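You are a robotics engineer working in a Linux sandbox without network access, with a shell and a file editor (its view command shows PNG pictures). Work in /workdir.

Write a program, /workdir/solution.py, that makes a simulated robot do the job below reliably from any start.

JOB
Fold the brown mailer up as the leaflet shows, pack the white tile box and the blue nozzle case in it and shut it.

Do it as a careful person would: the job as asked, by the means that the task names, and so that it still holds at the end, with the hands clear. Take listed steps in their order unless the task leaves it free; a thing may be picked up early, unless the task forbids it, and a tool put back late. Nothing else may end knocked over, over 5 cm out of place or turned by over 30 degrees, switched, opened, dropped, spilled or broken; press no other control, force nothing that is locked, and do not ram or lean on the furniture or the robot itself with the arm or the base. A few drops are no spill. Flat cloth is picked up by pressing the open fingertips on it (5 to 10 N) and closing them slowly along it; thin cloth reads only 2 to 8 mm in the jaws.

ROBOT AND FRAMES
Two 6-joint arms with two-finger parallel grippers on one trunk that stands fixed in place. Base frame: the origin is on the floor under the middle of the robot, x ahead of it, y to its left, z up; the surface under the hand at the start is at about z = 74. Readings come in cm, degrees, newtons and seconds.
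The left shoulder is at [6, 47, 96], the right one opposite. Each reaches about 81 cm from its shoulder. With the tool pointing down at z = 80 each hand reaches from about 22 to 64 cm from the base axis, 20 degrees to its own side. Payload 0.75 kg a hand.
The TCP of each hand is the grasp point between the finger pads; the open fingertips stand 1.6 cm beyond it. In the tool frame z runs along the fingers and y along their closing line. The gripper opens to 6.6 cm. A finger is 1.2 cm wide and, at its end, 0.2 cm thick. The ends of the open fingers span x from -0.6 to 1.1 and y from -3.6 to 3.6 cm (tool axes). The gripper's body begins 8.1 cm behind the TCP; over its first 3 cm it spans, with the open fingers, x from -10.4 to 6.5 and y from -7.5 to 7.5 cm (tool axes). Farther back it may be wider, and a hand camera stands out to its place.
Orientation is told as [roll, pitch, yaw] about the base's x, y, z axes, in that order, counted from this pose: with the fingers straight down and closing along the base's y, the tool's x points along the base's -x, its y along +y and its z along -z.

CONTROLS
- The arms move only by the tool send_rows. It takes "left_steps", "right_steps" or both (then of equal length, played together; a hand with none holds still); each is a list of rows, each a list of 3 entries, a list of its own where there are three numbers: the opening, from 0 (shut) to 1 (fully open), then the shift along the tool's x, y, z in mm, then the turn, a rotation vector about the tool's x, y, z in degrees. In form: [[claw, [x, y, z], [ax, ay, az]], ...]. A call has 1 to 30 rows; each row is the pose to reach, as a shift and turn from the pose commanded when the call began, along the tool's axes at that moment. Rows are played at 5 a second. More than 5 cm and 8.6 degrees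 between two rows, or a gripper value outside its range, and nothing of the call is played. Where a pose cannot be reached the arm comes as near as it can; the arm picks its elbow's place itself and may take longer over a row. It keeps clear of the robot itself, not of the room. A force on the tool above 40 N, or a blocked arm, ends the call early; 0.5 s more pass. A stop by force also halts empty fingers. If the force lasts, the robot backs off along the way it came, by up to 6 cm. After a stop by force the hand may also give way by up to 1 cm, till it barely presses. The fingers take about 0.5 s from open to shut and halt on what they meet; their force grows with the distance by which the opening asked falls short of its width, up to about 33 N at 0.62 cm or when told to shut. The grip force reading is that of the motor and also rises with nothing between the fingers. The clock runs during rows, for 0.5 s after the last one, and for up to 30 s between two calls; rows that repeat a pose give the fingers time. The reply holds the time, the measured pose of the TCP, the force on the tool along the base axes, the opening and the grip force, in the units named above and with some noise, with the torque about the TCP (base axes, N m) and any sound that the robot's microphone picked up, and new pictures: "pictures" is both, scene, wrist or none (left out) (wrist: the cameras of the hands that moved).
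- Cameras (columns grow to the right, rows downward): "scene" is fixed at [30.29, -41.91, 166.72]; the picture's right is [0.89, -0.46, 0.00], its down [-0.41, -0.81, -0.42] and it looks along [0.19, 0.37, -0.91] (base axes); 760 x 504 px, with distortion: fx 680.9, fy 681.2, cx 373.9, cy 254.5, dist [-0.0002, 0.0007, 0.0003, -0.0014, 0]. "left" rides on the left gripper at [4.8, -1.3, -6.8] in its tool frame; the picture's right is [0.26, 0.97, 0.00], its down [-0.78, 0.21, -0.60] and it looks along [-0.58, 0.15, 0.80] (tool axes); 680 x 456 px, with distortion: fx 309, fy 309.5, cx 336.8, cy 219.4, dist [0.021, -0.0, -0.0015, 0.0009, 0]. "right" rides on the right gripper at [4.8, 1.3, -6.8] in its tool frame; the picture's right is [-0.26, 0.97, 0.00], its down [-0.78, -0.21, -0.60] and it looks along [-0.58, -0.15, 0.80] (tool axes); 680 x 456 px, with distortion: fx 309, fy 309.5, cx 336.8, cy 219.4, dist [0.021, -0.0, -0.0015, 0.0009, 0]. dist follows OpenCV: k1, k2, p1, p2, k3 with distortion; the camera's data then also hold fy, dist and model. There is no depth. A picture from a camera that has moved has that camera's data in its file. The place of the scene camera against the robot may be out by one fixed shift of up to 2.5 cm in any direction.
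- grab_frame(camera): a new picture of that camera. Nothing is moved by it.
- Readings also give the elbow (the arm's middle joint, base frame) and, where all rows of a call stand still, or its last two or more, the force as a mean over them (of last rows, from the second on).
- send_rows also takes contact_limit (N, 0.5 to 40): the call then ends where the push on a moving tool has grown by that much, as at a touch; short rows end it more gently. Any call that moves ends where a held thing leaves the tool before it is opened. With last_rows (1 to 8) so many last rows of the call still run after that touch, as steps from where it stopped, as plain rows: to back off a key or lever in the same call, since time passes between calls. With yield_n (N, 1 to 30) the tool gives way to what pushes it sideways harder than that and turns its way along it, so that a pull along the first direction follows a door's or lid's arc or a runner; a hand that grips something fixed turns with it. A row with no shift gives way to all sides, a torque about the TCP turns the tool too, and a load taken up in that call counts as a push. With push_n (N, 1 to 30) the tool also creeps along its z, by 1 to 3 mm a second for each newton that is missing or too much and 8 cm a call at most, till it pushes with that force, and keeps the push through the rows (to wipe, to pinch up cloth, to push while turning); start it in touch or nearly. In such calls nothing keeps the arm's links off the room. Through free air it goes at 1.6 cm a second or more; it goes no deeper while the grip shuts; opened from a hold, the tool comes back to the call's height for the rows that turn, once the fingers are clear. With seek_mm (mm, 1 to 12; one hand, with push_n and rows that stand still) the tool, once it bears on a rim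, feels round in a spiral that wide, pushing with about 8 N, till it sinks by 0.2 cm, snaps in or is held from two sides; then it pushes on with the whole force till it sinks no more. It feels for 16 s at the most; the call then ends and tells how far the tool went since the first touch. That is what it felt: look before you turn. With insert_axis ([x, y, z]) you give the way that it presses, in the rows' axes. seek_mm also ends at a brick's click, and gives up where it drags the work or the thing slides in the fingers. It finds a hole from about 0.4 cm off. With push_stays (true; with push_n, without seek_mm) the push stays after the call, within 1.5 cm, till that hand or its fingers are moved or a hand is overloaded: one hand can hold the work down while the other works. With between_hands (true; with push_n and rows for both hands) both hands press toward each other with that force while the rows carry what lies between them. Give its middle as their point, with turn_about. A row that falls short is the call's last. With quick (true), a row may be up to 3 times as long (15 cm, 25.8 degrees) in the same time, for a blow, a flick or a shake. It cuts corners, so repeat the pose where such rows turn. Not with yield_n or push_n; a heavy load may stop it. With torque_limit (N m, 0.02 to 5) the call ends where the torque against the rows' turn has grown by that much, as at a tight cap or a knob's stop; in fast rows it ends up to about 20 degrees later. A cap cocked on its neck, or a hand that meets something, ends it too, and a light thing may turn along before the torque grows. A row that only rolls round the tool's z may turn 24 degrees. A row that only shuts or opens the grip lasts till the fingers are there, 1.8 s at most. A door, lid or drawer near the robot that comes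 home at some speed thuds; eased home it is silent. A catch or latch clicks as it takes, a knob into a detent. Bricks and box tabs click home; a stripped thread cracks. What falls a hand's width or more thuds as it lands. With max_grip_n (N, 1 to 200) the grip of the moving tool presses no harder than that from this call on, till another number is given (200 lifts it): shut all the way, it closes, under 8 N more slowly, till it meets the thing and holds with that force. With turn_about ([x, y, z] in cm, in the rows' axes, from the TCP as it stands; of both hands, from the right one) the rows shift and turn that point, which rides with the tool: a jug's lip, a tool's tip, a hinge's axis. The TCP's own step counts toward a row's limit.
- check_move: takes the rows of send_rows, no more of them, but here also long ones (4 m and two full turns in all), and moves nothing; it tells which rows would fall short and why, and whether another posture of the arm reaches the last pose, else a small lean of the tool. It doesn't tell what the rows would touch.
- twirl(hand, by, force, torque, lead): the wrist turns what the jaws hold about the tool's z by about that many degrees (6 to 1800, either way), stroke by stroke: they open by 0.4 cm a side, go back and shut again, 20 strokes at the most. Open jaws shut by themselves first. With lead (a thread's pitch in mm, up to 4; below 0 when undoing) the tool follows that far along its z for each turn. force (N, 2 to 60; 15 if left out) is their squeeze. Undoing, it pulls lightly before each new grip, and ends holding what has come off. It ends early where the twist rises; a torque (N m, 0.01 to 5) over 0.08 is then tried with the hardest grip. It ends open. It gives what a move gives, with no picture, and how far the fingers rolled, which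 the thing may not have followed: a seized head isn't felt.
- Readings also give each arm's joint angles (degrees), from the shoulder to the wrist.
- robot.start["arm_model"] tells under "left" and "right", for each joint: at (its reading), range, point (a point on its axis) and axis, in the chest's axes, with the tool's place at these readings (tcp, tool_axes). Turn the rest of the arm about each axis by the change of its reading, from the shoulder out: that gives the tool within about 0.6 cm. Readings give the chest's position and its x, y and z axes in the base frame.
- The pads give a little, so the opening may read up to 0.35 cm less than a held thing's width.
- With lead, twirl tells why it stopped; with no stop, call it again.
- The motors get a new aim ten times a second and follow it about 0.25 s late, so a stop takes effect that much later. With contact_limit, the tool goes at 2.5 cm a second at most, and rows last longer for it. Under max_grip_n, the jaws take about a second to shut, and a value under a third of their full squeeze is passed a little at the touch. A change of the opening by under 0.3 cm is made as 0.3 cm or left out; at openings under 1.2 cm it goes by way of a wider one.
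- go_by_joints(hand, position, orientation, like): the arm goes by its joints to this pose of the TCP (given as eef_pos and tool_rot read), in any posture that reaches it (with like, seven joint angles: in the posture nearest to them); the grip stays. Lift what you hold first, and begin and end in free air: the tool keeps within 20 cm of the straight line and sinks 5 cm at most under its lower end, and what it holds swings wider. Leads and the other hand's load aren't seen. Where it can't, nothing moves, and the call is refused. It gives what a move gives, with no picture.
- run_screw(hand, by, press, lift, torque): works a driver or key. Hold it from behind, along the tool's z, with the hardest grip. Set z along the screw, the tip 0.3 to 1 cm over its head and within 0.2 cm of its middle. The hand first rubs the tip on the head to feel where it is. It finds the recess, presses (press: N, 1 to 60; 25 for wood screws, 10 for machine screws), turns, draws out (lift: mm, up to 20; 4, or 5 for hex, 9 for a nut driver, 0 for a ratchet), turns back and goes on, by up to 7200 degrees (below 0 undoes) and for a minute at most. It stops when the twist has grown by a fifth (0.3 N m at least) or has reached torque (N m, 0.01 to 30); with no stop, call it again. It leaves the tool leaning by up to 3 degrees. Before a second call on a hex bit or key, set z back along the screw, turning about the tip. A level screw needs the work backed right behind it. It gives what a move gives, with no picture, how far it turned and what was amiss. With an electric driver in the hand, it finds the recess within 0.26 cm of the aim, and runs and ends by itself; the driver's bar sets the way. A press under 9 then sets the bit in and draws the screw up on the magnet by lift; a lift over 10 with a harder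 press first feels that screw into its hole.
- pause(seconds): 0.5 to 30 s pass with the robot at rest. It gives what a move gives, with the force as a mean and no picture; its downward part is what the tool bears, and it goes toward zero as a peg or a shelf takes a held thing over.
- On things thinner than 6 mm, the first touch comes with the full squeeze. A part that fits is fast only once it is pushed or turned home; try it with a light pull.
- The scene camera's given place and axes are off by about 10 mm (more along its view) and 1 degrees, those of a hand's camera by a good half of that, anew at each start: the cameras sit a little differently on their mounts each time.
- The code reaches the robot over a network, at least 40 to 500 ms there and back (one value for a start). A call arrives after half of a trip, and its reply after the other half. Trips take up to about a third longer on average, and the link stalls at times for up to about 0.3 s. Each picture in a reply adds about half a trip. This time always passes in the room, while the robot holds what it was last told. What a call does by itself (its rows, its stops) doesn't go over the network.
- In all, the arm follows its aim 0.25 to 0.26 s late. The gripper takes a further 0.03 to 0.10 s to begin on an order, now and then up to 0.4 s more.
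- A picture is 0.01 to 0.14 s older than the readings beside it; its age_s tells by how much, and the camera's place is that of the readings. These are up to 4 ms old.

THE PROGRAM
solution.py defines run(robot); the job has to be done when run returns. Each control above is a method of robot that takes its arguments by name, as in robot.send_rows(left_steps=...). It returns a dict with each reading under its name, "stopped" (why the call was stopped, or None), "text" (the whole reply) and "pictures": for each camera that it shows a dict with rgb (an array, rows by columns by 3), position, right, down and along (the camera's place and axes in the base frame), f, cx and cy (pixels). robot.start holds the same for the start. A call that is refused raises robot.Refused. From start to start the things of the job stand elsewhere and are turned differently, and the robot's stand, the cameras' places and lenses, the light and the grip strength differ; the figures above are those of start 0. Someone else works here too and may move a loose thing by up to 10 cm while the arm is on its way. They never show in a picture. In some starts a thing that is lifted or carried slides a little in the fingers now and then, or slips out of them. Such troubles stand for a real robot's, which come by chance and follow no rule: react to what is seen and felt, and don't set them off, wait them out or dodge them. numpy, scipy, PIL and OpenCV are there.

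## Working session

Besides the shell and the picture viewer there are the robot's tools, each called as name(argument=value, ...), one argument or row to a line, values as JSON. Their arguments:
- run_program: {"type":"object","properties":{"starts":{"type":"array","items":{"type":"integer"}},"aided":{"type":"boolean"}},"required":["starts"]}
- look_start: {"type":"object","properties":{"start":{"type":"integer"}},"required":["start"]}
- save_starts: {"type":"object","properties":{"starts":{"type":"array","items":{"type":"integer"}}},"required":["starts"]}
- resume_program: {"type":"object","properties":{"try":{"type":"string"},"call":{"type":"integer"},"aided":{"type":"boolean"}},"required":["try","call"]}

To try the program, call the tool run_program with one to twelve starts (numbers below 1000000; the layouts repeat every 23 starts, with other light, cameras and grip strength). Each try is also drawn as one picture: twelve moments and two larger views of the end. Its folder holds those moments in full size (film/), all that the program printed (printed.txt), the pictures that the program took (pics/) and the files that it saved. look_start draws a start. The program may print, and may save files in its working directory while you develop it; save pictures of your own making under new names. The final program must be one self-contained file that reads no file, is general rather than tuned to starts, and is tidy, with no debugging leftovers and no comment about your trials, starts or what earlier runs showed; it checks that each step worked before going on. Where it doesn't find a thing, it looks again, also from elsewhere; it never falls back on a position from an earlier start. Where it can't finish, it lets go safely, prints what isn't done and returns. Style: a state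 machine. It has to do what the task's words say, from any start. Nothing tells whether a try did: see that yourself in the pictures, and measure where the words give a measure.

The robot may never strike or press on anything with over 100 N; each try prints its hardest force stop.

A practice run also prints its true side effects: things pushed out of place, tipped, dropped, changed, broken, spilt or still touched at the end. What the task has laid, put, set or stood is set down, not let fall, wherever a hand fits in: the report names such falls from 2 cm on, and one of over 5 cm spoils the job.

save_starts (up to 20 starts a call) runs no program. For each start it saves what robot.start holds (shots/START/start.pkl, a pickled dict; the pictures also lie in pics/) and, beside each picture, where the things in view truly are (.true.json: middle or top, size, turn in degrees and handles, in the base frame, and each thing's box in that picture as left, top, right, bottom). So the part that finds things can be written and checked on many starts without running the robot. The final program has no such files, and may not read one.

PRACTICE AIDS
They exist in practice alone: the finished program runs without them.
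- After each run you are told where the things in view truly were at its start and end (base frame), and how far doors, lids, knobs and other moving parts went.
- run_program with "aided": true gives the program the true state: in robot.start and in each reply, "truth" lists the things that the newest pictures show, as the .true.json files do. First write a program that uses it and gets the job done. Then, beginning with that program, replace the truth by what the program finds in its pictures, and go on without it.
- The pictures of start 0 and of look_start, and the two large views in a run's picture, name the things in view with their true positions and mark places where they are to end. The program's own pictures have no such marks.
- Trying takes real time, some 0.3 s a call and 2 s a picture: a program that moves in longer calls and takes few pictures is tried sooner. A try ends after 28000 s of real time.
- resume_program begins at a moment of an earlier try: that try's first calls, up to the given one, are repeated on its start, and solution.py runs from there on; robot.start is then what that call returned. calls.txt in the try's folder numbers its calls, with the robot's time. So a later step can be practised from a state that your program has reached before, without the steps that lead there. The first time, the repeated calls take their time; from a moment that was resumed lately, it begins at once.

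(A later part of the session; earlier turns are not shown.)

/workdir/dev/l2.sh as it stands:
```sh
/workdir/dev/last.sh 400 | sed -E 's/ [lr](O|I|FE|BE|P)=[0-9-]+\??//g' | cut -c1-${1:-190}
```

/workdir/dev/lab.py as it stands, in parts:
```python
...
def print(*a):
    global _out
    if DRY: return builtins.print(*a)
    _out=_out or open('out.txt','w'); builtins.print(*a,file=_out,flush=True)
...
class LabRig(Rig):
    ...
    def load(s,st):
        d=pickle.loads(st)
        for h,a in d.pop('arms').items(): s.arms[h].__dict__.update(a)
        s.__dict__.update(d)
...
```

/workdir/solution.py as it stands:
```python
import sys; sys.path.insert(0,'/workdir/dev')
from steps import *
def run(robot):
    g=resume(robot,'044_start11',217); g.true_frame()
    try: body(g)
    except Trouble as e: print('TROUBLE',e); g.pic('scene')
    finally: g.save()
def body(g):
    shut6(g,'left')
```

```bash
cd /workdir; for r in 038 040 041; do echo == $r; tail -n +5 runs/${r}_start11/solution.py | cut -c1-330; cut -c1-215 runs/${r}_start11/out.txt | sed -E 's/ F\[[^]]*\]//g; s/ t=[0-9.]+//' | head -42; done
```

```text
== 038
    try: body(g)
    except Trouble as e: print('TROUBLE',e); g.pic('scene')
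    finally: g.save()
def body(g):
    back_up(g,'left'); grab_wall(g,'right'); back_ear(g,'left'); front_ear(g,'left'); roll(g,'left')
    leave_wall(g,'right'); grab_wall(g,'left'); back_ear(g,'right'); front_ear(g,'right'); roll(g,'right')
    detent(g,'right')
#23 over |r[-2.1 -4.5  3. ] d[0.2 0.3 0. ] w0.23 |box[36.1, -0.1] 2 F=131 B=5 lW=10
#24 back |r[-5.9 -4.8  3.7] d[-0.1  0.   0.1] w2.34 |box[36.1, -0.4] 1 t2 F=67 B=2 lW=3
#27 held |r[-1.7  1.6  0.2] d[ 0.1  0.1 -0. ] w0.0 |box[36.1, -0.5] 1 F=67 B=4 lW=8
#29 wing |l[15.4  9.4  1.8] d[1.7 1.4 0.5] w0.2 |box[36.0, -0.6] 0 F=67 lW=35
{'x': np.float64(15.518261343559745), 'y': np.float64(9.71441474876684)}
#30 follow 18 0.0 |l[14.5  9.4  4.4] d[-0.   0.2 -0.4] w0.2 |box[36.0, -0.6] 1 F=67 B=14 lW=36
#31 follow 35 0.4 |l[13.   9.5  6.8] d[-0.2  0.2 -0.3] w0.2 |box[36.0, -0.6] 1 F=67 B=30 lW=33
#32 follow 50 0.6 |l[11.6  9.6  8.4] d[-0.2  0.2 -0.2] w0.2 |box[36.0, -0.6] 1 F=67 B=45 L=-7 lW=31
#33 follow 65 0.5 |l[10.3  9.6  9.3] d[-0.1  0.2 -0.1] w0.2 |box[36.0, -0.6] 1 F=67 B=58 L=-15 lW=31
#34 follow 82 0.4 |l[ 8.5  9.6 10.1] d[-0.1  0.2  0.1] w0.2 |box[36.0, -0.6] 1 F=67 B=75 L=-30 lW=29
#35 follow 99 0.2 |l[ 6.6  9.7 10.3] d[-0.1  0.3  0.3] w0.2 |box[36.0, -0.6] 1 F=67 B=92 L=-45 lW=27
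#36 follow 115 0.1 |l[ 4.9  9.8 10. ] d[-0.1  0.3  0.4] w0.2 |box[36.0, -0.6] 1 F=67 B=108 L=-61 lW=26
#37 follow 130 0.2 |l[3.  9.8 8.2] d[-0.5  0.4 -0.6] w0.2 |box[36.0, -0.6] 1 F=67 B=135 L=-94 lW=24
#40 let go |l[ 7.8 13.2 10.3] d[ 0.  -0.1  0.3] w2.69 |box[36.0, -0.6] 0 F=67 B=65 L=-44 lW=17
#45 took |r[-5.1 -4.5  4. ] d[-0.4  0.3  0.2] w0.23 |box[35.8, -0.5] -1 F=89 B=62 L=-44? lW=17
#47 ear0 |l[ 8.3 10.8  2.4] d[ 0.2 -0.   0.1] w0.0 |box[35.8, -0.5] -1 F=89 B=62 L=-44 lW=17
#48 ear |l[3.6 6.4 4.2] d[ 0.5 -0.1  0.2] w0.0 |box[35.7, -0.4] 0 lBE=123 F=90 B=54 L=-45 lW=17
#49 ear off |l[ 4.7 13.1  6.1] d[-0.1 -0.1 -0. ] w0.0 |box[35.7, -0.4] 0 lBE=63 F=90 B=54 L=-45? lW=17
#51 ear0 |l[-6.1 10.9  3.6] d[-0.1  0.1 -0.2] w0.0 |box[35.7, -0.4] 0 lBE=63 F=90 B=54 L=-45? lW=17?
#52 ear |l[-2.2  5.5  3.8] d[ 0.7  0.3 -0. ] w0.0 |box[35.9, -0.6] -1 lFE=155 lBE=63 F=90 B=54 L=-45? lW=17?
#53 ear off |l[-1.   6.8  8.3] d[ 0.4  0.2 -0. ] w0.0 |box[35.9, -0.6] -1 lFE=81 lBE=63 F=90 B=54 L=-45? lW=17
#56 tilt |r[-4.7 -5.1  4.7] d[-0.   0.3  0.4] w0.23 |l[ 1.  22.9  0.7] d[ 0.6 -0.1 -0. ] w0.0 |box[35.8, -0.6] -1 t6 rO=3 rP=2 lFE=80 lBE=63 F=88 B=54 L=-45? lW=17?
#58 under |r[-4.8 -5.   4. ] d[ 0.  -0.2  0.2] w0.23 |l[ 1.  19.5  0.8] d[0.6 0.3 0.1] w0.0 |box[36.0, -0.9] -1 lO=8 lP=7 lI=7 lFE=80 lBE=63 F=85 B=54 L=-45? lW=17?
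#59 roll (25, 15, 0) |l[ 0.9 17.3  5.5] d[0.5 0.1 0.2] w0.0 |box[35.9, -1.3] -1 lO=26 lP=12 lI=11 lFE=80 lBE=62 F=85 B=54 L=-45? lW=17?
#60 roll (55, 18, 0) |l[ 0.8 13.3  8.7] d[0.3 0.2 0.1] w0.0 |box[35.8, -1.3] -1 lO=54 lP=8 lI=7 lFE=82 lBE=64 F=85 B=54 L=-45? lW=17
#61 roll (90, 20, 5) |l[0.7 7.4 9.2] d[ 0.3  0.2 -0.1] w0.0 |box[35.8, -1.3] -1 lO=90 lP=8 lI=6 lFE=90 lBE=90 F=90 B=54 L=-45? lW=17
#62 roll (90, 20, 5) |l[0.6 9.4 7.2] d[ 0.2  0.2 -0. ] w5.66 |box[35.8, -1.3] -1 lO=90 lP=8 lI=6 lFE=90 lBE=90 F=90 B=54 L=-45? lW=17
#63 roll (90, 50, 10) |l[1.  8.3 6.5] d[0.5 0.3 0.3] w5.93 |box[35.8, -1.3] -1 lO=90 lP=33 lI=12 lFE=90 lBE=90 F=90 B=54 L=-45? lW=17
#64 roll (90, 85, 10) |l[1.  7.5 5.2] d[0.5 0.3 0.4] w5.66 |box[35.8, -1.3] -1 lO=90 lP=75 lI=11 lFE=90 lBE=90 F=90 B=54 L=-45? lW=17
#65 roll (90, 90, 40) |l[0.9 6.8 3.7] d[ 0.5 -0.1  0.4] w4.68 |box[35.8, -1.3] -1 lO=90 lP=89 lI=36 lFE=90 lBE=89 F=90 B=54 L=-45? lW=17
#66 roll (90, 80, 80) |l[0.8 7.3 3.2] d[ 0.3 -0.2  0.5] w2.65 |box[35.8, -1.3] -1 lO=89 lP=90 lI=65 lFE=89 lBE=89 F=90 B=54 L=-45? lW=17
#67 el 76 |l[0.5 7.3 3.1] d[ 0.1 -0.3  0.2] w1.72 |box[35.7, -1.2] 0 lO=89 lP=90 lI=75 lFE=89 lBE=89 F=90 B=55 L=-45? lW=17
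#68 el 85 |l[0.6 7.4 3.3] d[ 0.1 -0.2  0.4] w1.68 |box[35.7, -1.2] 0 lO=89 lP=90 lI=75 lFE=89 lBE=89 F=90 B=55 L=-45? lW=17
#69 el 94 |l[0.6 7.4 3.4] d[ 0.1 -0.5  0.5] w1.72 |box[35.7, -1.2] 0 lO=89 lP=88 lI=76 lFE=89 lBE=89 F=91 B=55 L=-45? lW=17
#71 up |l[0.5 7.8 8.7] d[ 0.1 -0.2 -0.2] w2.92 |box[35.7, -1.2] 0 lO=54 lP=54 lI=44 lFE=86 lBE=64 F=90 B=55 L=-45? lW=17
TROUBLE latch
== 040
    try: body(g)
    except Trouble as e: print('TROUBLE',e); g.pic('scene')
    finally: g.save()
def body(g):
    detent(g,'left')
    grab_wall(g,'left'); leave_wall(g,'right'); back_ear(g,'right'); front_ear(g,'right'); roll(g,'right')
#76 wing |l[12.   8.   6.3] d[ 0.2 -0.1  0.1] w0.2 |box[35.9, -1.3] -1 lO=90 lP=81 lI=98 lFE=89? lBE=89 F=91 B=56 L=-45 lW=22
#78 push 60.6 1 |l[10.9  7.9  7. ] d[-0.4 -0.2 -0.1] w0.2 |r[-4.9 -5.1  4. ] d[-0.2 -0.3  0.1] w0.2 |box[35.5, -1.7] 1 t1 lO=90 lP=81 lI=98 lFE=89? lBE=89 F=89 B=59 L=-41 lW=22
#79 push 70 2 |l[9.9 8.  7.4] d[-0.5 -0.  -0.2] w0.2 |r[-4.8 -5.1  4. ] d[-0.2 -0.3  0.1] w0.2 |box[35.4, -1.7] 2 lO=90 lP=81 lI=98 lFE=89? lBE=89 F=89 B=68 L=-48 lW=22
#80 push 76 2.5 |l[9.2 8.  7.6] d[-0.5 -0.1 -0.1] w0.2 |r[-4.8 -5.1  4. ] d[-0.2 -0.3  0.1] w0.2 |box[35.4, -1.7] 2 lO=90 lP=81 lI=98 lFE=89? lBE=89 F=89 B=74 L=-54 lW=22
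#81 push 82 3 |l[8.8 8.2 7.7] d[-0.3  0.1 -0.1] w0.2 |r[-4.9 -5.2  4. ] d[-0.2 -0.4  0.1] w0.2 |box[35.3, -1.7] 3 lO=90 lP=81 lI=98 lFE=89? lBE=89 F=90 B=75 L=-54 lW=22
#82 push 88 3.5 |l[8.3 8.4 7.8] d[-0.1  0.4 -0.1] w0.2 |r[-4.9 -5.2  4. ] d[-0.3 -0.4  0.1] w0.23 |box[35.1, -1.6] 4 t1 lO=90 lP=81 lI=98 lFE=89? lBE=89 F=90 B=75 L=-53 lW=22
#83 push 92 4 |l[8.1 8.6 7.8] d[ 0.   0.6 -0.1] w0.2 |r[-4.9 -5.2  4. ] d[-0.3 -0.4  0.1] w0.23 |box[35.0, -1.6] 5 lO=90 lP=80 lI=100 lFE=89? lBE=90 F=91 B=76 L=-53 lW=21
#84 push 92 6 |l[6.9 8.  8. ] d[-1.1 -0.   0. ] w0.2 |r[-4.5 -5.5  4. ] d[ 0.2 -0.7  0.2] w0.23 |box[35.4, -1.9] 4 lO=90 lP=78 lI=101 lFE=89? lBE=89 F=91 B=91 L=-68 lW=21
#86 pushed |l[ 5.3 13.3 10.5] d[ 0.1 -0.2  0.3] w2.69 |box[35.6, -2.1] 3 lO=90 lP=78 lI=101 lFE=89? lBE=89 F=89 B=88 L=-42 lW=17
#91 took |l[-4.6  4.9  3.7] d[ 0.   0.1 -0.1] w0.2 |box[35.6, -2.1] 3 lO=90 lP=78 lI=101 lFE=89? lBE=89 F=89 B=88 L=-42? lW=17
#93 left it |r[ -4.5 -12.1  10.5] d[ 0.2 -0.1  0.4] w2.61 |box[35.5, -2.1] 3 lO=90 lP=78 lI=101 lFE=89? lBE=89 F=89 B=88 L=-42? lW=17?
#95 ear0 |r[  6.9 -10.6   3.5] d[0.  0.3 0.2] w0.0 |box[35.5, -2.1] 3 lO=90 lP=78 lI=101 lFE=89? lBE=89 F=89 B=88 L=-42? lW=17?
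#96 ear |r[ 2.4 -6.1  3.9] d[0.1 0.4 0.4] w0.0 |box[35.5, -2.1] 2 lO=90 lP=78 lI=101 lFE=89? lBE=89 rBE=142 F=89 B=90 L=-42 lW=17?
#97 ear off |r[  3.1 -13.    5.7] d[-0.   0.2  0.1] w0.0 |box[35.5, -2.1] 2 lO=90 lP=78 lI=101 lFE=89? lBE=89 rBE=73 F=89 B=90 L=-42? lW=17?
#99 ear0 |r[ -6.1 -10.7   3.9] d[-0.1  0.2  0.1] w0.0 |box[35.5, -2.1] 2 lO=90 lP=78 lI=101 lFE=89? lBE=89 rBE=73 F=89 B=90 L=-42? lW=17
#100 ear |r[-2.6 -5.3  3.7] d[ 0.3 -0.1 -0.1] w0.0 |box[35.7, -1.9] 4 lO=90 lP=78 lI=101 rFE=167 lFE=89? lBE=89 rBE=73 F=89 B=90 L=-42 lW=17?
#101 ear off |r[-1.3 -6.5  8.5] d[0.1 0.1 0.1] w0.0 |box[35.7, -2.0] 3 lO=90 lP=78 lI=101 rFE=87 lFE=89? lBE=89 rBE=73 F=89 B=90 L=-42 lW=17?
#104 tilt |l[-4.4  5.7  4.3] d[ 0.2  0.3 -0. ] w0.2 |r[  0.6 -22.8   0.7] d[0.1 0.2 0. ] w0.0 |box[35.7, -1.7] 3 t8 lO=90 lP=78 lI=101 rFE=87 lFE=89? lBE=89 rBE=73? F=89 B=90 L=-42
#106 under |l[-4.5  5.4  3.7] d[ 0.3  0.6 -0.2] w0.2 |r[  0.6 -18.9   1. ] d[0.2 0.3 0.3] w0.0 |box[35.8, -1.5] 4 t2 lO=90 rO=12 lP=78 rP=7 lI=101 rI=6 rFE=87 lFE=89? lBE=89 rBE=73 F=
#107 roll (25, 15, 0) |r[  0.6 -17.1   5.5] d[0.1 0.1 0.3] w0.0 |box[35.8, -0.9] 5 t2 lO=90 rO=27 lP=78 rP=12 lI=101 rI=11 rFE=87 lFE=89? lBE=89 rBE=75 F=88 B=87 L=-42? lW=17?
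#108 roll (55, 18, 0) |r[  0.6 -13.1   8.7] d[0.1 0.  0.1] w0.0 |box[35.8, -0.8] 5 t2 lO=90 rO=54 lP=78 rP=10 lI=101 rI=6 rFE=87 lFE=89? lBE=89 rBE=84 F=88 B=87 L=-42? lW=17?
#109 roll (90, 20, 5) |r[ 0.6 -7.2  9.4] d[0.2 0.1 0.2] w0.0 |box[35.8, -0.8] 5 lO=90 rO=90 lP=78 rP=8 lI=101 rI=5 rFE=90 lFE=89? lBE=89 rBE=90 F=89 B=88 L=-42? lW=17?
#110 roll (90, 20, 5) |r[ 0.5 -9.3  7.3] d[ 0.1 -0.   0. ] w5.58 |box[35.8, -0.8] 5 lO=90 rO=90 lP=78 rP=8 lI=101 rI=5 rFE=90 lFE=89? lBE=89 rBE=90 F=89 B=88 L=-42? lW=17?
#111 roll (90, 50, 10) |r[ 0.9 -8.   6.5] d[0.4 0.  0.3] w5.85 |box[35.8, -0.8] 5 lO=90 rO=90 lP=78 rP=33 lI=101 rI=12 rFE=90 lFE=89? lBE=89 rBE=90 F=90 B=88 L=-42? lW=17?
#112 roll (90, 85, 10) |r[ 0.9 -7.1  5.1] d[0.4 0.1 0.3] w5.58 |box[35.8, -0.8] 5 lO=90 rO=90 lP=78 rP=74 lI=101 rI=11 rFE=90 lFE=89? lBE=89 rBE=90 F=90 B=88 L=-42? lW=17?
#113 roll (90, 90, 40) |r[ 0.7 -6.7  3.9] d[0.3 0.3 0.6] w4.64 |box[35.8, -0.8] 5 lO=90 rO=90 lP=78 rP=100 lI=101 rI=18 rFE=90 lFE=89? lBE=89 rBE=90 F=90 B=88 L=-42? lW=17?
#114 roll (90, 80, 80) |r[ 0.6 -6.9  3.3] d[0.1 0.6 0.6] w2.65 |box[35.8, -0.9] 4 lO=90 rO=90 lP=78 rP=100 lI=101 rI=50 rFE=90 lFE=89? lBE=89 rBE=90 F=90 B=88 L=-42? lW=17?
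#115 el 88 |r[ 0.4 -7.2  3.4] d[-0.1  0.7  0.5] w1.79 |box[35.7, -1.1] 3 lO=90 rO=90 lP=78 rP=99 lI=101 rI=60 rFE=89 lFE=89? lBE=89 rBE=89 F=90 B=88 L=-42? lW=17?
#116 el 80 |r[ 0.5 -7.5  3.5] d[0.  0.1 0.6] w1.25 |box[35.7, -1.1] 3 lO=90 rO=89 lP=78 rP=74 lI=101 rI=99 rFE=89 lFE=89? lBE=89 rBE=89 F=90 B=88 L=-42? lW=17?
#117 el 72 |r[ 0.5 -7.4  3.6] d[0.  0.2 0.7] w1.44 |box[35.7, -1.1] 3 lO=90 rO=90 lP=78 rP=57 lI=101 rI=114 rFE=89 lFE=89? lBE=89 rBE=89 F=90 B=88 L=-42? lW=17?
#118 el 84 |r[ 0.6 -7.6  3.4] d[0.1 0.  0.5] w0.97 |box[35.8, -1.0] 3 lO=90 rO=90 lP=78 rP=70 lI=101 rI=107 rFE=89 lFE=89? lBE=89 rBE=89 F=90 B=88 L=-42? lW=17?
#119 el 93 |r[ 0.5 -7.7  3.4] d[0.1 0.2 0.5] w0.86 |box[35.8, -1.1] 3 lO=90 rO=90 lP=78 rP=76 lI=101 rI=104 rFE=90 lFE=89? lBE=89 rBE=90 F=89 B=88 L=-42? lW=17?
#120 el 88 |r[ 0.5 -8.   2.8] d[ 0.1 -0.1 -0.1] w1.91 |box[35.8, -1.1] 3 lO=90 rO=90 lP=78 rP=77 lI=101 rI=102 rFE=89 lFE=89? lBE=89 rBE=89 F=89 B=88 L=-42? lW=17?
#121 el 78 |r[ 0.5 -7.7  2.8] d[ 0.  -0.1 -0.1] w2.22 |box[35.8, -1.1] 3 lO=90 rO=90 lP=78 rP=77 lI=101 rI=102 rFE=89 lFE=89? lBE=89 rBE=89 F=89 B=88 L=-42? lW=17?
#122 el 78 |r[ 0.4 -7.6  2.9] d[-0.  0.  0.] w1.21 |box[35.8, -1.1] 3 lO=90 rO=90 lP=78 rP=79 lI=101 rI=101 rFE=89 lFE=89? lBE=89 rBE=89 F=89 B=88 L=-42? lW=17?
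  !! 123 ['heard: click']
#123 el 84 |r[ 0.4 -7.7  2.9] d[-0.  -0.1 -0. ] w0.94 |box[35.9, -1.2] 3 lO=90 rO=90 lP=78 rP=83 lI=101 rI=98 rFE=89 lFE=89? lBE=89 rBE=89 F=89 B=89 L=-42? lW=17?
#124 el 93 |r[ 0.4 -7.7  2.9] d[-0.   0.2 -0. ] w0.86 |box[35.9, -1.1] 3 t1 lO=90 rO=90 lP=78 rP=88 lI=101 rI=92 rFE=90 lFE=89? lBE=89 rBE=90 F=90 B=89 L=-42? lW=17?
#126 up |r[ 0.6 -8.1  8.9] d[ 0.1 -0.1  0. ] w2.96 |box[35.9, -1.2] 3 lO=90 rO=90 lP=78 rP=87 lI=101 rI=92 rFE=89 lFE=89? lBE=89 rBE=89 F=90 B=89 L=-42? lW=17?
== 041
    try: body(g)
    except Trouble as e: print('TROUBLE',e); g.pic('scene')
    finally: g.save()
def body(g):
    leave_wall(g,'left'); away(g,'right'); seat(g,'left'); away(g,'left'); g.pic('scene')
    pack(g,'left','white tile box',2.5); pack(g,'right','blue nozzle case',-2.9)
    grab_wall(g,'left'); fold_wing(g,'right'); leave_wall(g,'left'); grab_wall(g,'right'); fold_wing(g,'left'); fold_tuck(g,'left'); leave_wall(g,'right'); away(g,'right')
    carry(g,'left'); shut(g,'left')
#128 left it |l[-4.3 12.1 10.2] d[0.3 0.1 0. ] w2.69 |box[35.9, -1.1] 3 lO=90 rO=90 lP=78 rP=87 lI=101 rI=92 rFE=89 lFE=89? lBE=89 rBE=89 F=90? B=89 L=-42 lW=17?
#135 seat |l[-0.1  8.4  6.3] d[-0.1  0.1  0. ] w0.0 |box[35.9, -1.1] 3 t1 lO=90 rO=90? lP=88 rP=87 lI=91 rI=92 rFE=89 lFE=89? lBE=89 rBE=89? F=90 B=89 L=-42 lW=17
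#136 seated |l[ 0.   8.3 11.4] d[ 0.  -0.   0.1] w0.0 |box[35.9, -1.1] 3 lO=90 rO=90? lP=88 rP=87 lI=91 rI=92 rFE=89? lFE=89? lBE=89 rBE=89? F=90 B=89 L=-42 lW=17
#144 grasp |l[ 6.1 29.2  0.5] d[-0.2 -0.  -0. ] w4.45 |box[35.9, -1.1] 3 lO=90 rO=90 lP=88 rP=87 lI=91 rI=92 rFE=89 lFE=89? lBE=89 rBE=89 F=90? B=89? L=-42 lW=17
#149 over |l[ 0.9  2.5 10.1] d[ 0.1  0.  -0. ] w4.45 |box[32.5, -12.6] -3 lO=90 rO=90? lP=88 rP=87 lI=91 rI=92? rFE=89? lFE=89? lBE=89 rBE=89 F=90 B=90 L=-43 lW=18
#151 down |l[0.8 2.4 0.6] d[-0.  -0.1 -0.1] w4.45 |box[32.7, -12.6] -4 lO=90 rO=90? lP=88 rP=87 lI=91 rI=92? rFE=89? lFE=89? lBE=89 rBE=89 F=90 B=90 L=-43 lW=16
#155 packed |l[ 0.1 19.8 19.5] d[ 0.1 -0.2  0.5] w6.59 |box[32.7, -12.7] -4 lO=90? rO=90 lP=88 rP=87 lI=91? rI=92 rFE=89 lFE=89? lBE=89? rBE=89 F=90 B=90 L=-43 lW=16
{'name': 'white tile box', 'centre': [36.1, 1.3, 74.8], 'size': [7.0, 4.5, 1.7], 'yaw': 4.0, 'tilt': 0, 'foot_top_z': [74.0, 75.7]}
#161 grasp |r[ 12.2 -10.5   1.5] d[ 1.3 -0.   1. ] w0.04 |box[34.5, -11.6] -13 t76 lO=90? rO=90 lP=88 rP=87 lI=91? rI=92 rFE=89 lFE=89? lBE=89? rBE=89 F=90 B=90 L=-21 lW=16
#165 over |r[ 0.9 -2.9 10. ] d[ 0.1 -0.  -0. ] w0.04 |box[31.9, -8.2] -27 t61 lO=90 rO=90 lP=88 rP=87 lI=91 rI=92 rFE=89 lFE=89? lBE=89? rBE=89 F=90 B=90 L=-40 lW=16?
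#167 down |r[ 1.9 -2.5  2.7] d[1.1 0.4 1.9] w0.0 |box[31.2, -8.1] -35 t53 lO=90? rO=90 lP=88 rP=95 lI=91 rI=85 rFE=89 lFE=89? lBE=89 rBE=89 F=90 B=84 L=-42 lW=16?
  !! 168 ["right hand out of reach, approached as far as the arm can: row 1 (row 1: the arm can't take that pose from this posture; short by 0.0 cm and 3.0 degrees)"]
#171 packed |r[ -1.3 -20.7  16.3] d[-1.3 -0.7 -2.7] w6.59 |box[30.9, -8.4] -45 t59 lO=90 rO=90 lP=88? rP=94 lI=91 rI=85 rFE=89 lFE=89? lBE=89? rBE=89 F=89 B=89 L=-43 lW=16?
{'name': 'blue nozzle case', 'centre': [41.7, -30.7, 74.9], 'size': [6.0, 4.0, 1.8], 'yaw': -96.0, 'tilt': 0, 'foot_top_z': [74.0, 75.8]}
#175 took |l[-5.2  5.8  2.1] d[-0.6  1.  -1.8] w0.0 |box[33.0, -10.4] -46 t53 lO=90 rO=90 lP=88 rP=94 lI=91 rI=85 rFE=89 lFE=89? lBE=89 rBE=89 F=89 B=89 L=-43? lW=16?
TROUBLE pinch
```

```bash
cd /workdir; grep -n -E "click|el [0-9]+|up " runs/039_start11/out.txt | sed -E 's/ F\[[^]]*\]//g; s/ t=[0-9.]+//' | cut -c1-150 | head -12; tail -n +8 runs/043_start11/solution.py | cut -c1-400;  sed -E 's/ F\[[^]]*\]//g; s/ t=[0-9.]+//; s/ [lr](O|I|FE|BE|P)=[0-9-]+\??//g' runs/044_start11/out.txt | cut -c1-170 | head -34; tail -n +8 runs/049_start11/solution.py | cut -c1-400; sed -E 's/ F\[[^]]*\]//g; s/ t=[0-9.]+//; s/ [lr](O|I|FE|BE|P)=[0-9-]+\??//g' runs/049_start11/out.txt | cut -c1-190; python3 -c "
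import pickle; s=pickle.load(open('shots/11/start.pkl','rb')); print(s['arm_model']['left']['range'])"
```

```text
1:#67 el 88 |l[0.9 7.7 3.3] d[ 0.4 -0.2  0.4] w1.68 |box[35.8, -1.3] -1 lO=89 lP=90 lI=74 lFE=89 lBE=90 F=90 B=55 L=-45? lW=17
2:#68 el 80 |l[0.9 7.9 3.3] d[0.5 0.3 0.4] w1.05 |box[35.8, -1.3] -1 lO=90 lP=68 lI=111 lFE=89 lBE=89 F=90 B=55 L=-45? lW=17
3:#69 el 72 |l[0.9 7.8 3.5] d[0.4 0.2 0.6] w1.4 |box[35.8, -1.3] -1 lO=90 lP=50 lI=121 lFE=90 lBE=90 F=90 B=55 L=-45? lW=17
4:#70 el 84 |l[0.9 8.  3.3] d[0.5 0.4 0.4] w0.9 |box[35.8, -1.3] 0 lO=90 lP=72 lI=108 lFE=90 lBE=90 F=90 B=55 L=-45? lW=17
5:  !! 71 ['heard: click']
6:#71 el 93 |l[0.9 8.1 3.3] d[0.5 0.2 0.4] w0.86 |box[35.8, -1.3] -1 lO=90 lP=82 lI=98 lFE=90 lBE=90 F=90 B=55 L=-45? lW=17
7:#73 up |l[0.8 8.1 8.8] d[ 0.3  0.1 -0.1] w2.96 |box[35.8, -1.3] 0 lO=90 lP=81 lI=98 lFE=89 lBE=89 F=90 B=55 L=-45? lW=17
def body(g):
    pack(g,'right','blue nozzle case',-2.9)
    grab_wall(g,'left'); bend_wing(g,'right'); fold_wing(g,'right'); need(g.A['right wing']>85,'wing'); leave_wall(g,'left'); grab_wall(g,'right'); fold_wing(g,'left'); fold_tuck(g,'left'); leave_wall(g,'right'); away(g,'right')
    carry(g,'left'); shut(g,'left')
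#177 wing held |r[ 8.2 -9.4  9.7] d[-0.1  0.1 -0.4] w0.2 |box[35.6, -1.0] 3 F=89 B=89 L=-43 lW=17?
#178 wing bent |r[ 4.7 -5.9 11.7] d[-0.1  0.2 -0.1] w0.2 |box[35.7, -0.9] 3 t2 F=90 B=90 L=-24 lW=17? rW=120
#180 wing left |r[ 7.1 -9.5 15.7] d[ 0.1 -0.  -0.2] w1.99 |box[35.6, -0.9] 3 t1 F=90 B=90 L=-40 lW=17 rW=62
#182 behind |r[ 7.4 -9.1 11.1] d[-0.1  0.4 -0.1] w4.56 |box[35.6, -0.9] 3 F=90 B=90 L=-40 lW=17? rW=64
#183 wing 155 |r[ 8.2 -4.6 11.2] d[ 0.6 -0.6  0.2] w1.64 |box[35.7, -0.8] 4 F=90 B=90 L=-40 lW=17? rW=152
#184 wing flat |r[ 8.8 -4.1 10.7] d[ 0.7 -0.5  0.1] w0.59 |box[35.9, -0.7] 5 F=90 B=90 L=-41 lW=17? rW=172
#185 wing out |r[  7.3 -11.9  11.4] d[0.1 0.1 0. ] w4.95 |box[35.8, -0.7] 4 F=90 B=90 L=-41? lW=17 rW=93
#188 left it |l[-4.5 12.1 10.2] d[0.2 0.1 0. ] w2.69 |box[35.7, -0.8] 3 F=90 B=90? L=-44 lW=17 rW=93
#192 took |r[-4.7 -4.9  3.8] d[-0.1 -0.1 -0. ] w0.2 |box[35.6, -0.8] 3 F=90 B=90 L=-44? lW=17 rW=93
#195 wing held |l[ 7.5  9.7 10.1] d[-0.2  0.3 -0.5] w0.2 |box[35.6, -0.8] 3 F=90 B=90 L=-45 lW=18 rW=93?
#196 wing bent |l[ 5.   6.4 11.5] d[ 0.3  0.3 -0.3] w0.2 |box[35.4, -0.6] 5 F=89 B=87 L=-26 lW=118 rW=93?
#198 wing left |l[ 7.1  9.6 15.7] d[ 0.2  0.2 -0.3] w1.99 |box[35.6, -0.8] 3 F=90 B=89 L=-42 lW=61 rW=92
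#200 behind |l[ 7.6  9.3 11.2] d[-0.2 -0.2  0.2] w4.6 |box[35.6, -0.8] 3 F=90 B=89 L=-42 lW=64 rW=92?
#201 wing 155 |l[ 8.5  4.3 11. ] d[0.5 0.4 0. ] w1.79 |box[35.8, -0.9] 2 F=90 B=90 L=-43 lW=151 rW=92?
#202 wing flat |l[ 8.9  4.  10.6] d[0.5 0.4 0.1] w0.59 |box[35.8, -1.0] 2 F=90 B=90 L=-43 lW=172 rW=92?
#203 wing out |l[ 7.3 12.  11.3] d[-0.2 -0.   0.1] w4.91 |box[35.8, -1.0] 2 F=90 B=90 L=-43? lW=92 rW=92
#207 tuck |l[12.4  5.1 14.4] d[-0.2 -0.1  0.1] w0.2 |box[35.8, -1.0] 2 F=90 B=90 L=-41 lW=92 T=-3 rW=92
#208 tuck 85 |l[ 8.6  5.3 15.1] d[0.  0.1 0.3] w0.2 |box[35.7, -1.0] 2 F=90 B=90 L=-34 lW=92 T=78 rW=92
#210 left it |r[ -4.4 -11.9  10.1] d[ 0.2  0.1 -0.1] w2.69 |box[35.8, -1.0] 2 F=90? B=90 L=-34 lW=92 T=78 rW=92
#212 carry -20 85 |l[ 5.5  5.5 15.7] d[-0.   0.3 -0. ] w0.2 |box[35.7, -1.1] 1 F=90 B=90 L=-18 lW=92 T=82 rW=92
#213 carry 0 85 |l[ 2.   5.3 15.3] d[-0.2  0.1 -0.1] w0.2 |box[35.8, -1.3] 1 F=90 B=91 L=4 lW=92 T=81 rW=92
#214 carry 15 80 |l[-0.7  5.2 14.3] d[-0.6 -0.  -0.4] w0.2 |box[36.0, -1.4] 0 F=90 B=91 L=23 lW=92 T=70 rW=92
#215 carry 28 75 |l[-2.3  5.2 13. ] d[-0.4  0.  -0.6] w0.2 |box[36.0, -1.4] 0 F=90 B=91 L=36 lW=92 T=66 rW=92
#216 carry 36 75 |l[-3.2  5.2 12.2] d[-0.3  0.  -0.4] w0.2 |box[36.0, -1.4] 0 t1 F=90 B=91 L=42 lW=92 T=66 rW=92
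#217 carry 42 85 |l[-3.9  5.2 11. ] d[-0.5  0.  -0.4] w0.2 |box[36.1, -1.5] 0 t3 F=90 B=91 L=48 lW=92 T=74 rW=92
#224 on corner |r[-1.8 -0.3 10. ] d[-0.1  0.2 -0.3] w5.73 |l[-4.3  5.7 10.8] d[-0.5  0.1 -0.6] w0.2 |box[36.0, -1.1] 1 t1 F=90 B=91 L=51 lW=92 T=73 rW=92
#225 opened |r[-1.7 -0.3 10. ] d[-0.1  0.1 -0.3] w5.73 |l[-3.8  5.1 11.1] d[-0.  -0.1 -0.2] w0.78 |box[36.4, -1.4] 1 F=90 B=91 L=52 lW=92 T=64 rW=92
#226 let go |r[-2.  -0.2 10. ] d[-0.3  0.3 -0.3] w5.73 |l[-3.8  9.8 11.3] d[-0.  -0.2  0. ] w0.78 |box[36.3, -1.1] 3 F=90 B=91 L=53 lW=92 T=61 rW=92
#228 corner 46 92 |r[-1.8 -0.3  9.6] d[-0.3  0.1 -0.3] w5.15 |box[37.3, -1.0] 3 F=90 B=91 L=57 lW=92 T=60 rW=92
#229 corner 48 104 |r[-1.8 -0.4  9.1] d[-0.5  0.1 -0.4] w4.88 |box[37.8, -1.0] 4 F=90 B=91 L=62 lW=92 T=60 rW=92
#230 corner 50 113 |r[-1.6 -0.4  8.8] d[-0.4  0.1 -0.4] w4.37 |box[38.3, -0.9] 4 F=90 B=91 L=65 lW=92 T=60 rW=92
#231 corner 56 113 |r[-1.7 -0.4  8.1] d[-0.4  0.  -0.3] w4.37 |box[38.3, -0.9] 4 F=90 B=91 L=70 lW=92 T=58 rW=92
#232 corner 63 112 |r[-1.8 -0.4  7.4] d[-0.4  0.  -0.3] w4.68 |box[38.4, -0.9] 4 F=90 B=91 L=74 lW=92 T=57 rW=92
#233 open |r[-2.7 -0.4  7.5] d[-0.2  0.  -0.3] w6.59 |box[39.4, -0.8] 5 F=90 B=91 L=70 lW=92 T=55 rW=92
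def body(g):
    shut6(g,'left')
#220 stop |r[ 5.7 -0.5  3.3] d[-0.  -0.1 -0.4] w5.3 |l[-4.4  5.6 11. ] d[-0.6  0.  -0.4] w0.2 |box[36.1, -1.4] 0 t2 F=90? B=91 L=49 lW=92 T=74 rW=92
#221 tuck 102 |r[ 5.8 -0.3  3.5] d[ 0.1  0.1 -0.2] w5.3 |l[-2.6  5.  10.9] d[ 0.2 -0.2  0. ] w0.2 |box[36.3, -2.1] -1 F=90? B=90 L=44 lW=92 T=96 rW=92
#223 let go |r[ 5.7 -0.2  3.6] d[-0.1  0.2 -0.1] w5.3 |l[-0.4 10.9 15.8] d[-0.3 -0.1  0. ] w1.68 |box[36.0, -1.8] -1 F=90 B=90 L=10 lW=92 T=53? rW=92
#228 above |r[5.8 0.3 3.8] d[0.  0.2 0.1] w5.3 |l[ 2.8  1.1 18.4] d[-0.2 -0.1 -0. ] w6.59 |box[36.0, -1.8] -1 F=90? B=90 L=10 lW=92 T=52 rW=92
#229 guide 22 54 |l[ 0.4  1.3 16.3] d[-0.1  0.  -0.1] w6.59 |r[ 5.7 -0.5  3.2] d[-0.1 -0.1 -0.5] w5.3 |box[36.0, -1.8] -1 F=90 B=90 L=23 lW=92 T=55 rW=92
#230 guide 31 58 |l[-1.   1.3 14.7] d[-0.1  0.1 -0.1] w6.59 |r[ 5.7 -0.5  3.2] d[-0.1 -0.1 -0.5] w5.3 |box[36.0, -1.8] -1 F=90 B=90 L=32 lW=92 T=60 rW=92
#231 guide 38 63 |l[-1.6  1.3 13.6] d[0.1 0.1 0.2] w6.59 |r[ 5.7 -0.5  3.3] d[-0.  -0.1 -0.4] w5.3 |box[36.0, -1.8] -1 F=90 B=90 L=37 lW=92 T=63 rW=92
#232 guide 43 70 |l[-2.   1.4 11.9] d[ 0.1  0.2 -0.1] w6.59 |r[ 5.7 -0.5  3.3] d[-0.  -0.1 -0.4] w5.3 |box[36.0, -1.8] -1 F=90 B=90 L=43 lW=92 T=71 rW=92
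#233 guide 46 78 |l[-1.9  1.4 11. ] d[ 0.2  0.2 -0. ] w6.59 |r[ 5.7 -0.4  3.4] d[-0.1  0.  -0.3] w5.3 |box[36.0, -1.8] -1 F=90 B=90 L=45 lW=92 T=80 rW=92
#234 guide 48 88 |l[-1.7  1.4 10.2] d[0.1 0.2 0.1] w6.59 |r[ 5.7 -0.4  3.5] d[-0.1  0.  -0.2] w5.3 |box[36.0, -1.8] -1 F=90 B=90 L=48 lW=92 T=88 rW=92
#235 guide 49 98 |l[-1.2  1.4  9.6] d[ 0.1  0.2 -0.1] w6.59 |r[ 5.7 -0.4  3.5] d[-0.1  0.  -0.2] w5.3 |box[36.0, -1.8] -2 F=90 B=90 L=50 lW=92 T=98 rW=92
#236 guide 50 108 |l[-0.9  1.4  9.3] d[0.2 0.2 0.1] w5.93 |r[ 5.7 -0.5  3.5] d[-0.1 -0.1 -0.2] w5.3 |box[36.0, -1.8] -2 F=90 B=90 L=50 lW=92 T=110 rW=92
#237 guide 52 113 |l[-0.8  1.4  8.8] d[0.3 0.2 0.1] w5.26 |r[ 5.7 -0.5  3.5] d[-0.1 -0.1 -0.2] w5.3 |box[36.0, -1.8] -2 F=90 B=90 L=51 lW=92 T=117 rW=92
#238 guide 56 113 |l[-0.9  1.4  8.2] d[0.3 0.2 0.1] w5.26 |r[ 5.7 -0.5  3.5] d[-0.  -0.1 -0.2] w5.3 |box[36.1, -1.8] -2 F=90 B=90 L=55 lW=92 T=117 rW=92
#239 guide 60 111 |l[-0.9  1.6  7.7] d[0.4 0.4 0.1] w5.26 |r[ 5.7 -0.4  3.6] d[-0.  -0.  -0.1] w5.3 |box[36.1, -1.7] -2 F=90 B=91 L=57 lW=92 T=116 rW=92
#240 rear |l[-1.3  1.6  7.5] d[ 0.1  0.4 -0.1] w5.3 |r[ 5.7 -0.4  3.6] d[-0.1 -0.  -0.1] w5.3 |box[36.1, -1.8] -2 F=90 B=91 L=60 lW=92 T=112 rW=92
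#241 opened |l[-1.8  1.7  7.4] d[ 0.3  0.5 -0.2] w6.59 |r[ 5.7 -0.4  3.7] d[-0. -0.  0.] w5.3 |box[35.8, -1.7] -2 F=90 B=91 L=60 lW=92 T=107 rW=92
#243 press 66 |l[-1.9  1.7  7.8] d[ 0.5  0.5 -0.3] w6.55 |r[ 9.9 -0.3  9.4] d[ 0.2  0.1 -0.3] w5.3 |box[35.8, -1.6] -2 F=90 B=91 L=64 lW=92 T=106 rW=92
#244 press 75 |l[-2.1  1.7  7.6] d[ 0.4  0.5 -0.3] w6.55 |r[ 9.9 -0.3  9.5] d[ 0.2  0.1 -0.2] w5.3 |box[35.8, -1.6] -2 F=90 B=91 L=75 lW=92 T=102 rW=92
#245 press 84 |l[-2.3  1.8  7.1] d[ 0.4  0.6 -0.3] w6.55 |r[10.  -0.3  9.6] d[ 0.2  0.1 -0.1] w5.3 |box[35.7, -1.6] -2 F=89 B=91 L=86 lW=92 T=94 rW=92
#246 press 91 |l[-2.3  1.8  6.7] d[ 0.5  0.6 -0.2] w6.47 |r[10.  -0.3  9.6] d[ 0.2  0.1 -0.1] w5.3 |box[35.7, -1.6] -2 F=89 B=91 L=92 lW=92 T=88 rW=92
#247 press 92 |l[-2.3  1.9  6.6] d[ 0.5  0.7 -0.2] w6.47 |r[10.  -0.3  9.7] d[ 0.3  0.1 -0. ] w5.3 |box[35.7, -1.6] -2 F=89 B=91 L=92 lW=92 T=88 rW=92
#248 lifted |l[-2.5  1.3 12.8] d[0.3 0.1 0. ] w6.55 |box[35.8, -1.7] -2 F=89 B=91 L=92 lW=92 T=88 rW=92
#250 end |box[35.8, -1.7] -2 F=89? B=91 L=92 lW=92 T=88? rW=92
#252 later |box[35.8, -1.7] -2 F=89? B=91 L=92 lW=92 T=88? rW=92
[[-175.0, 175.0], [-104.0, 70.0], [0.0, 0.0], [2.0, 178.0], [-175.0, 175.0], [-105.0, 126.0], [-175.0, 175.0]]
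```

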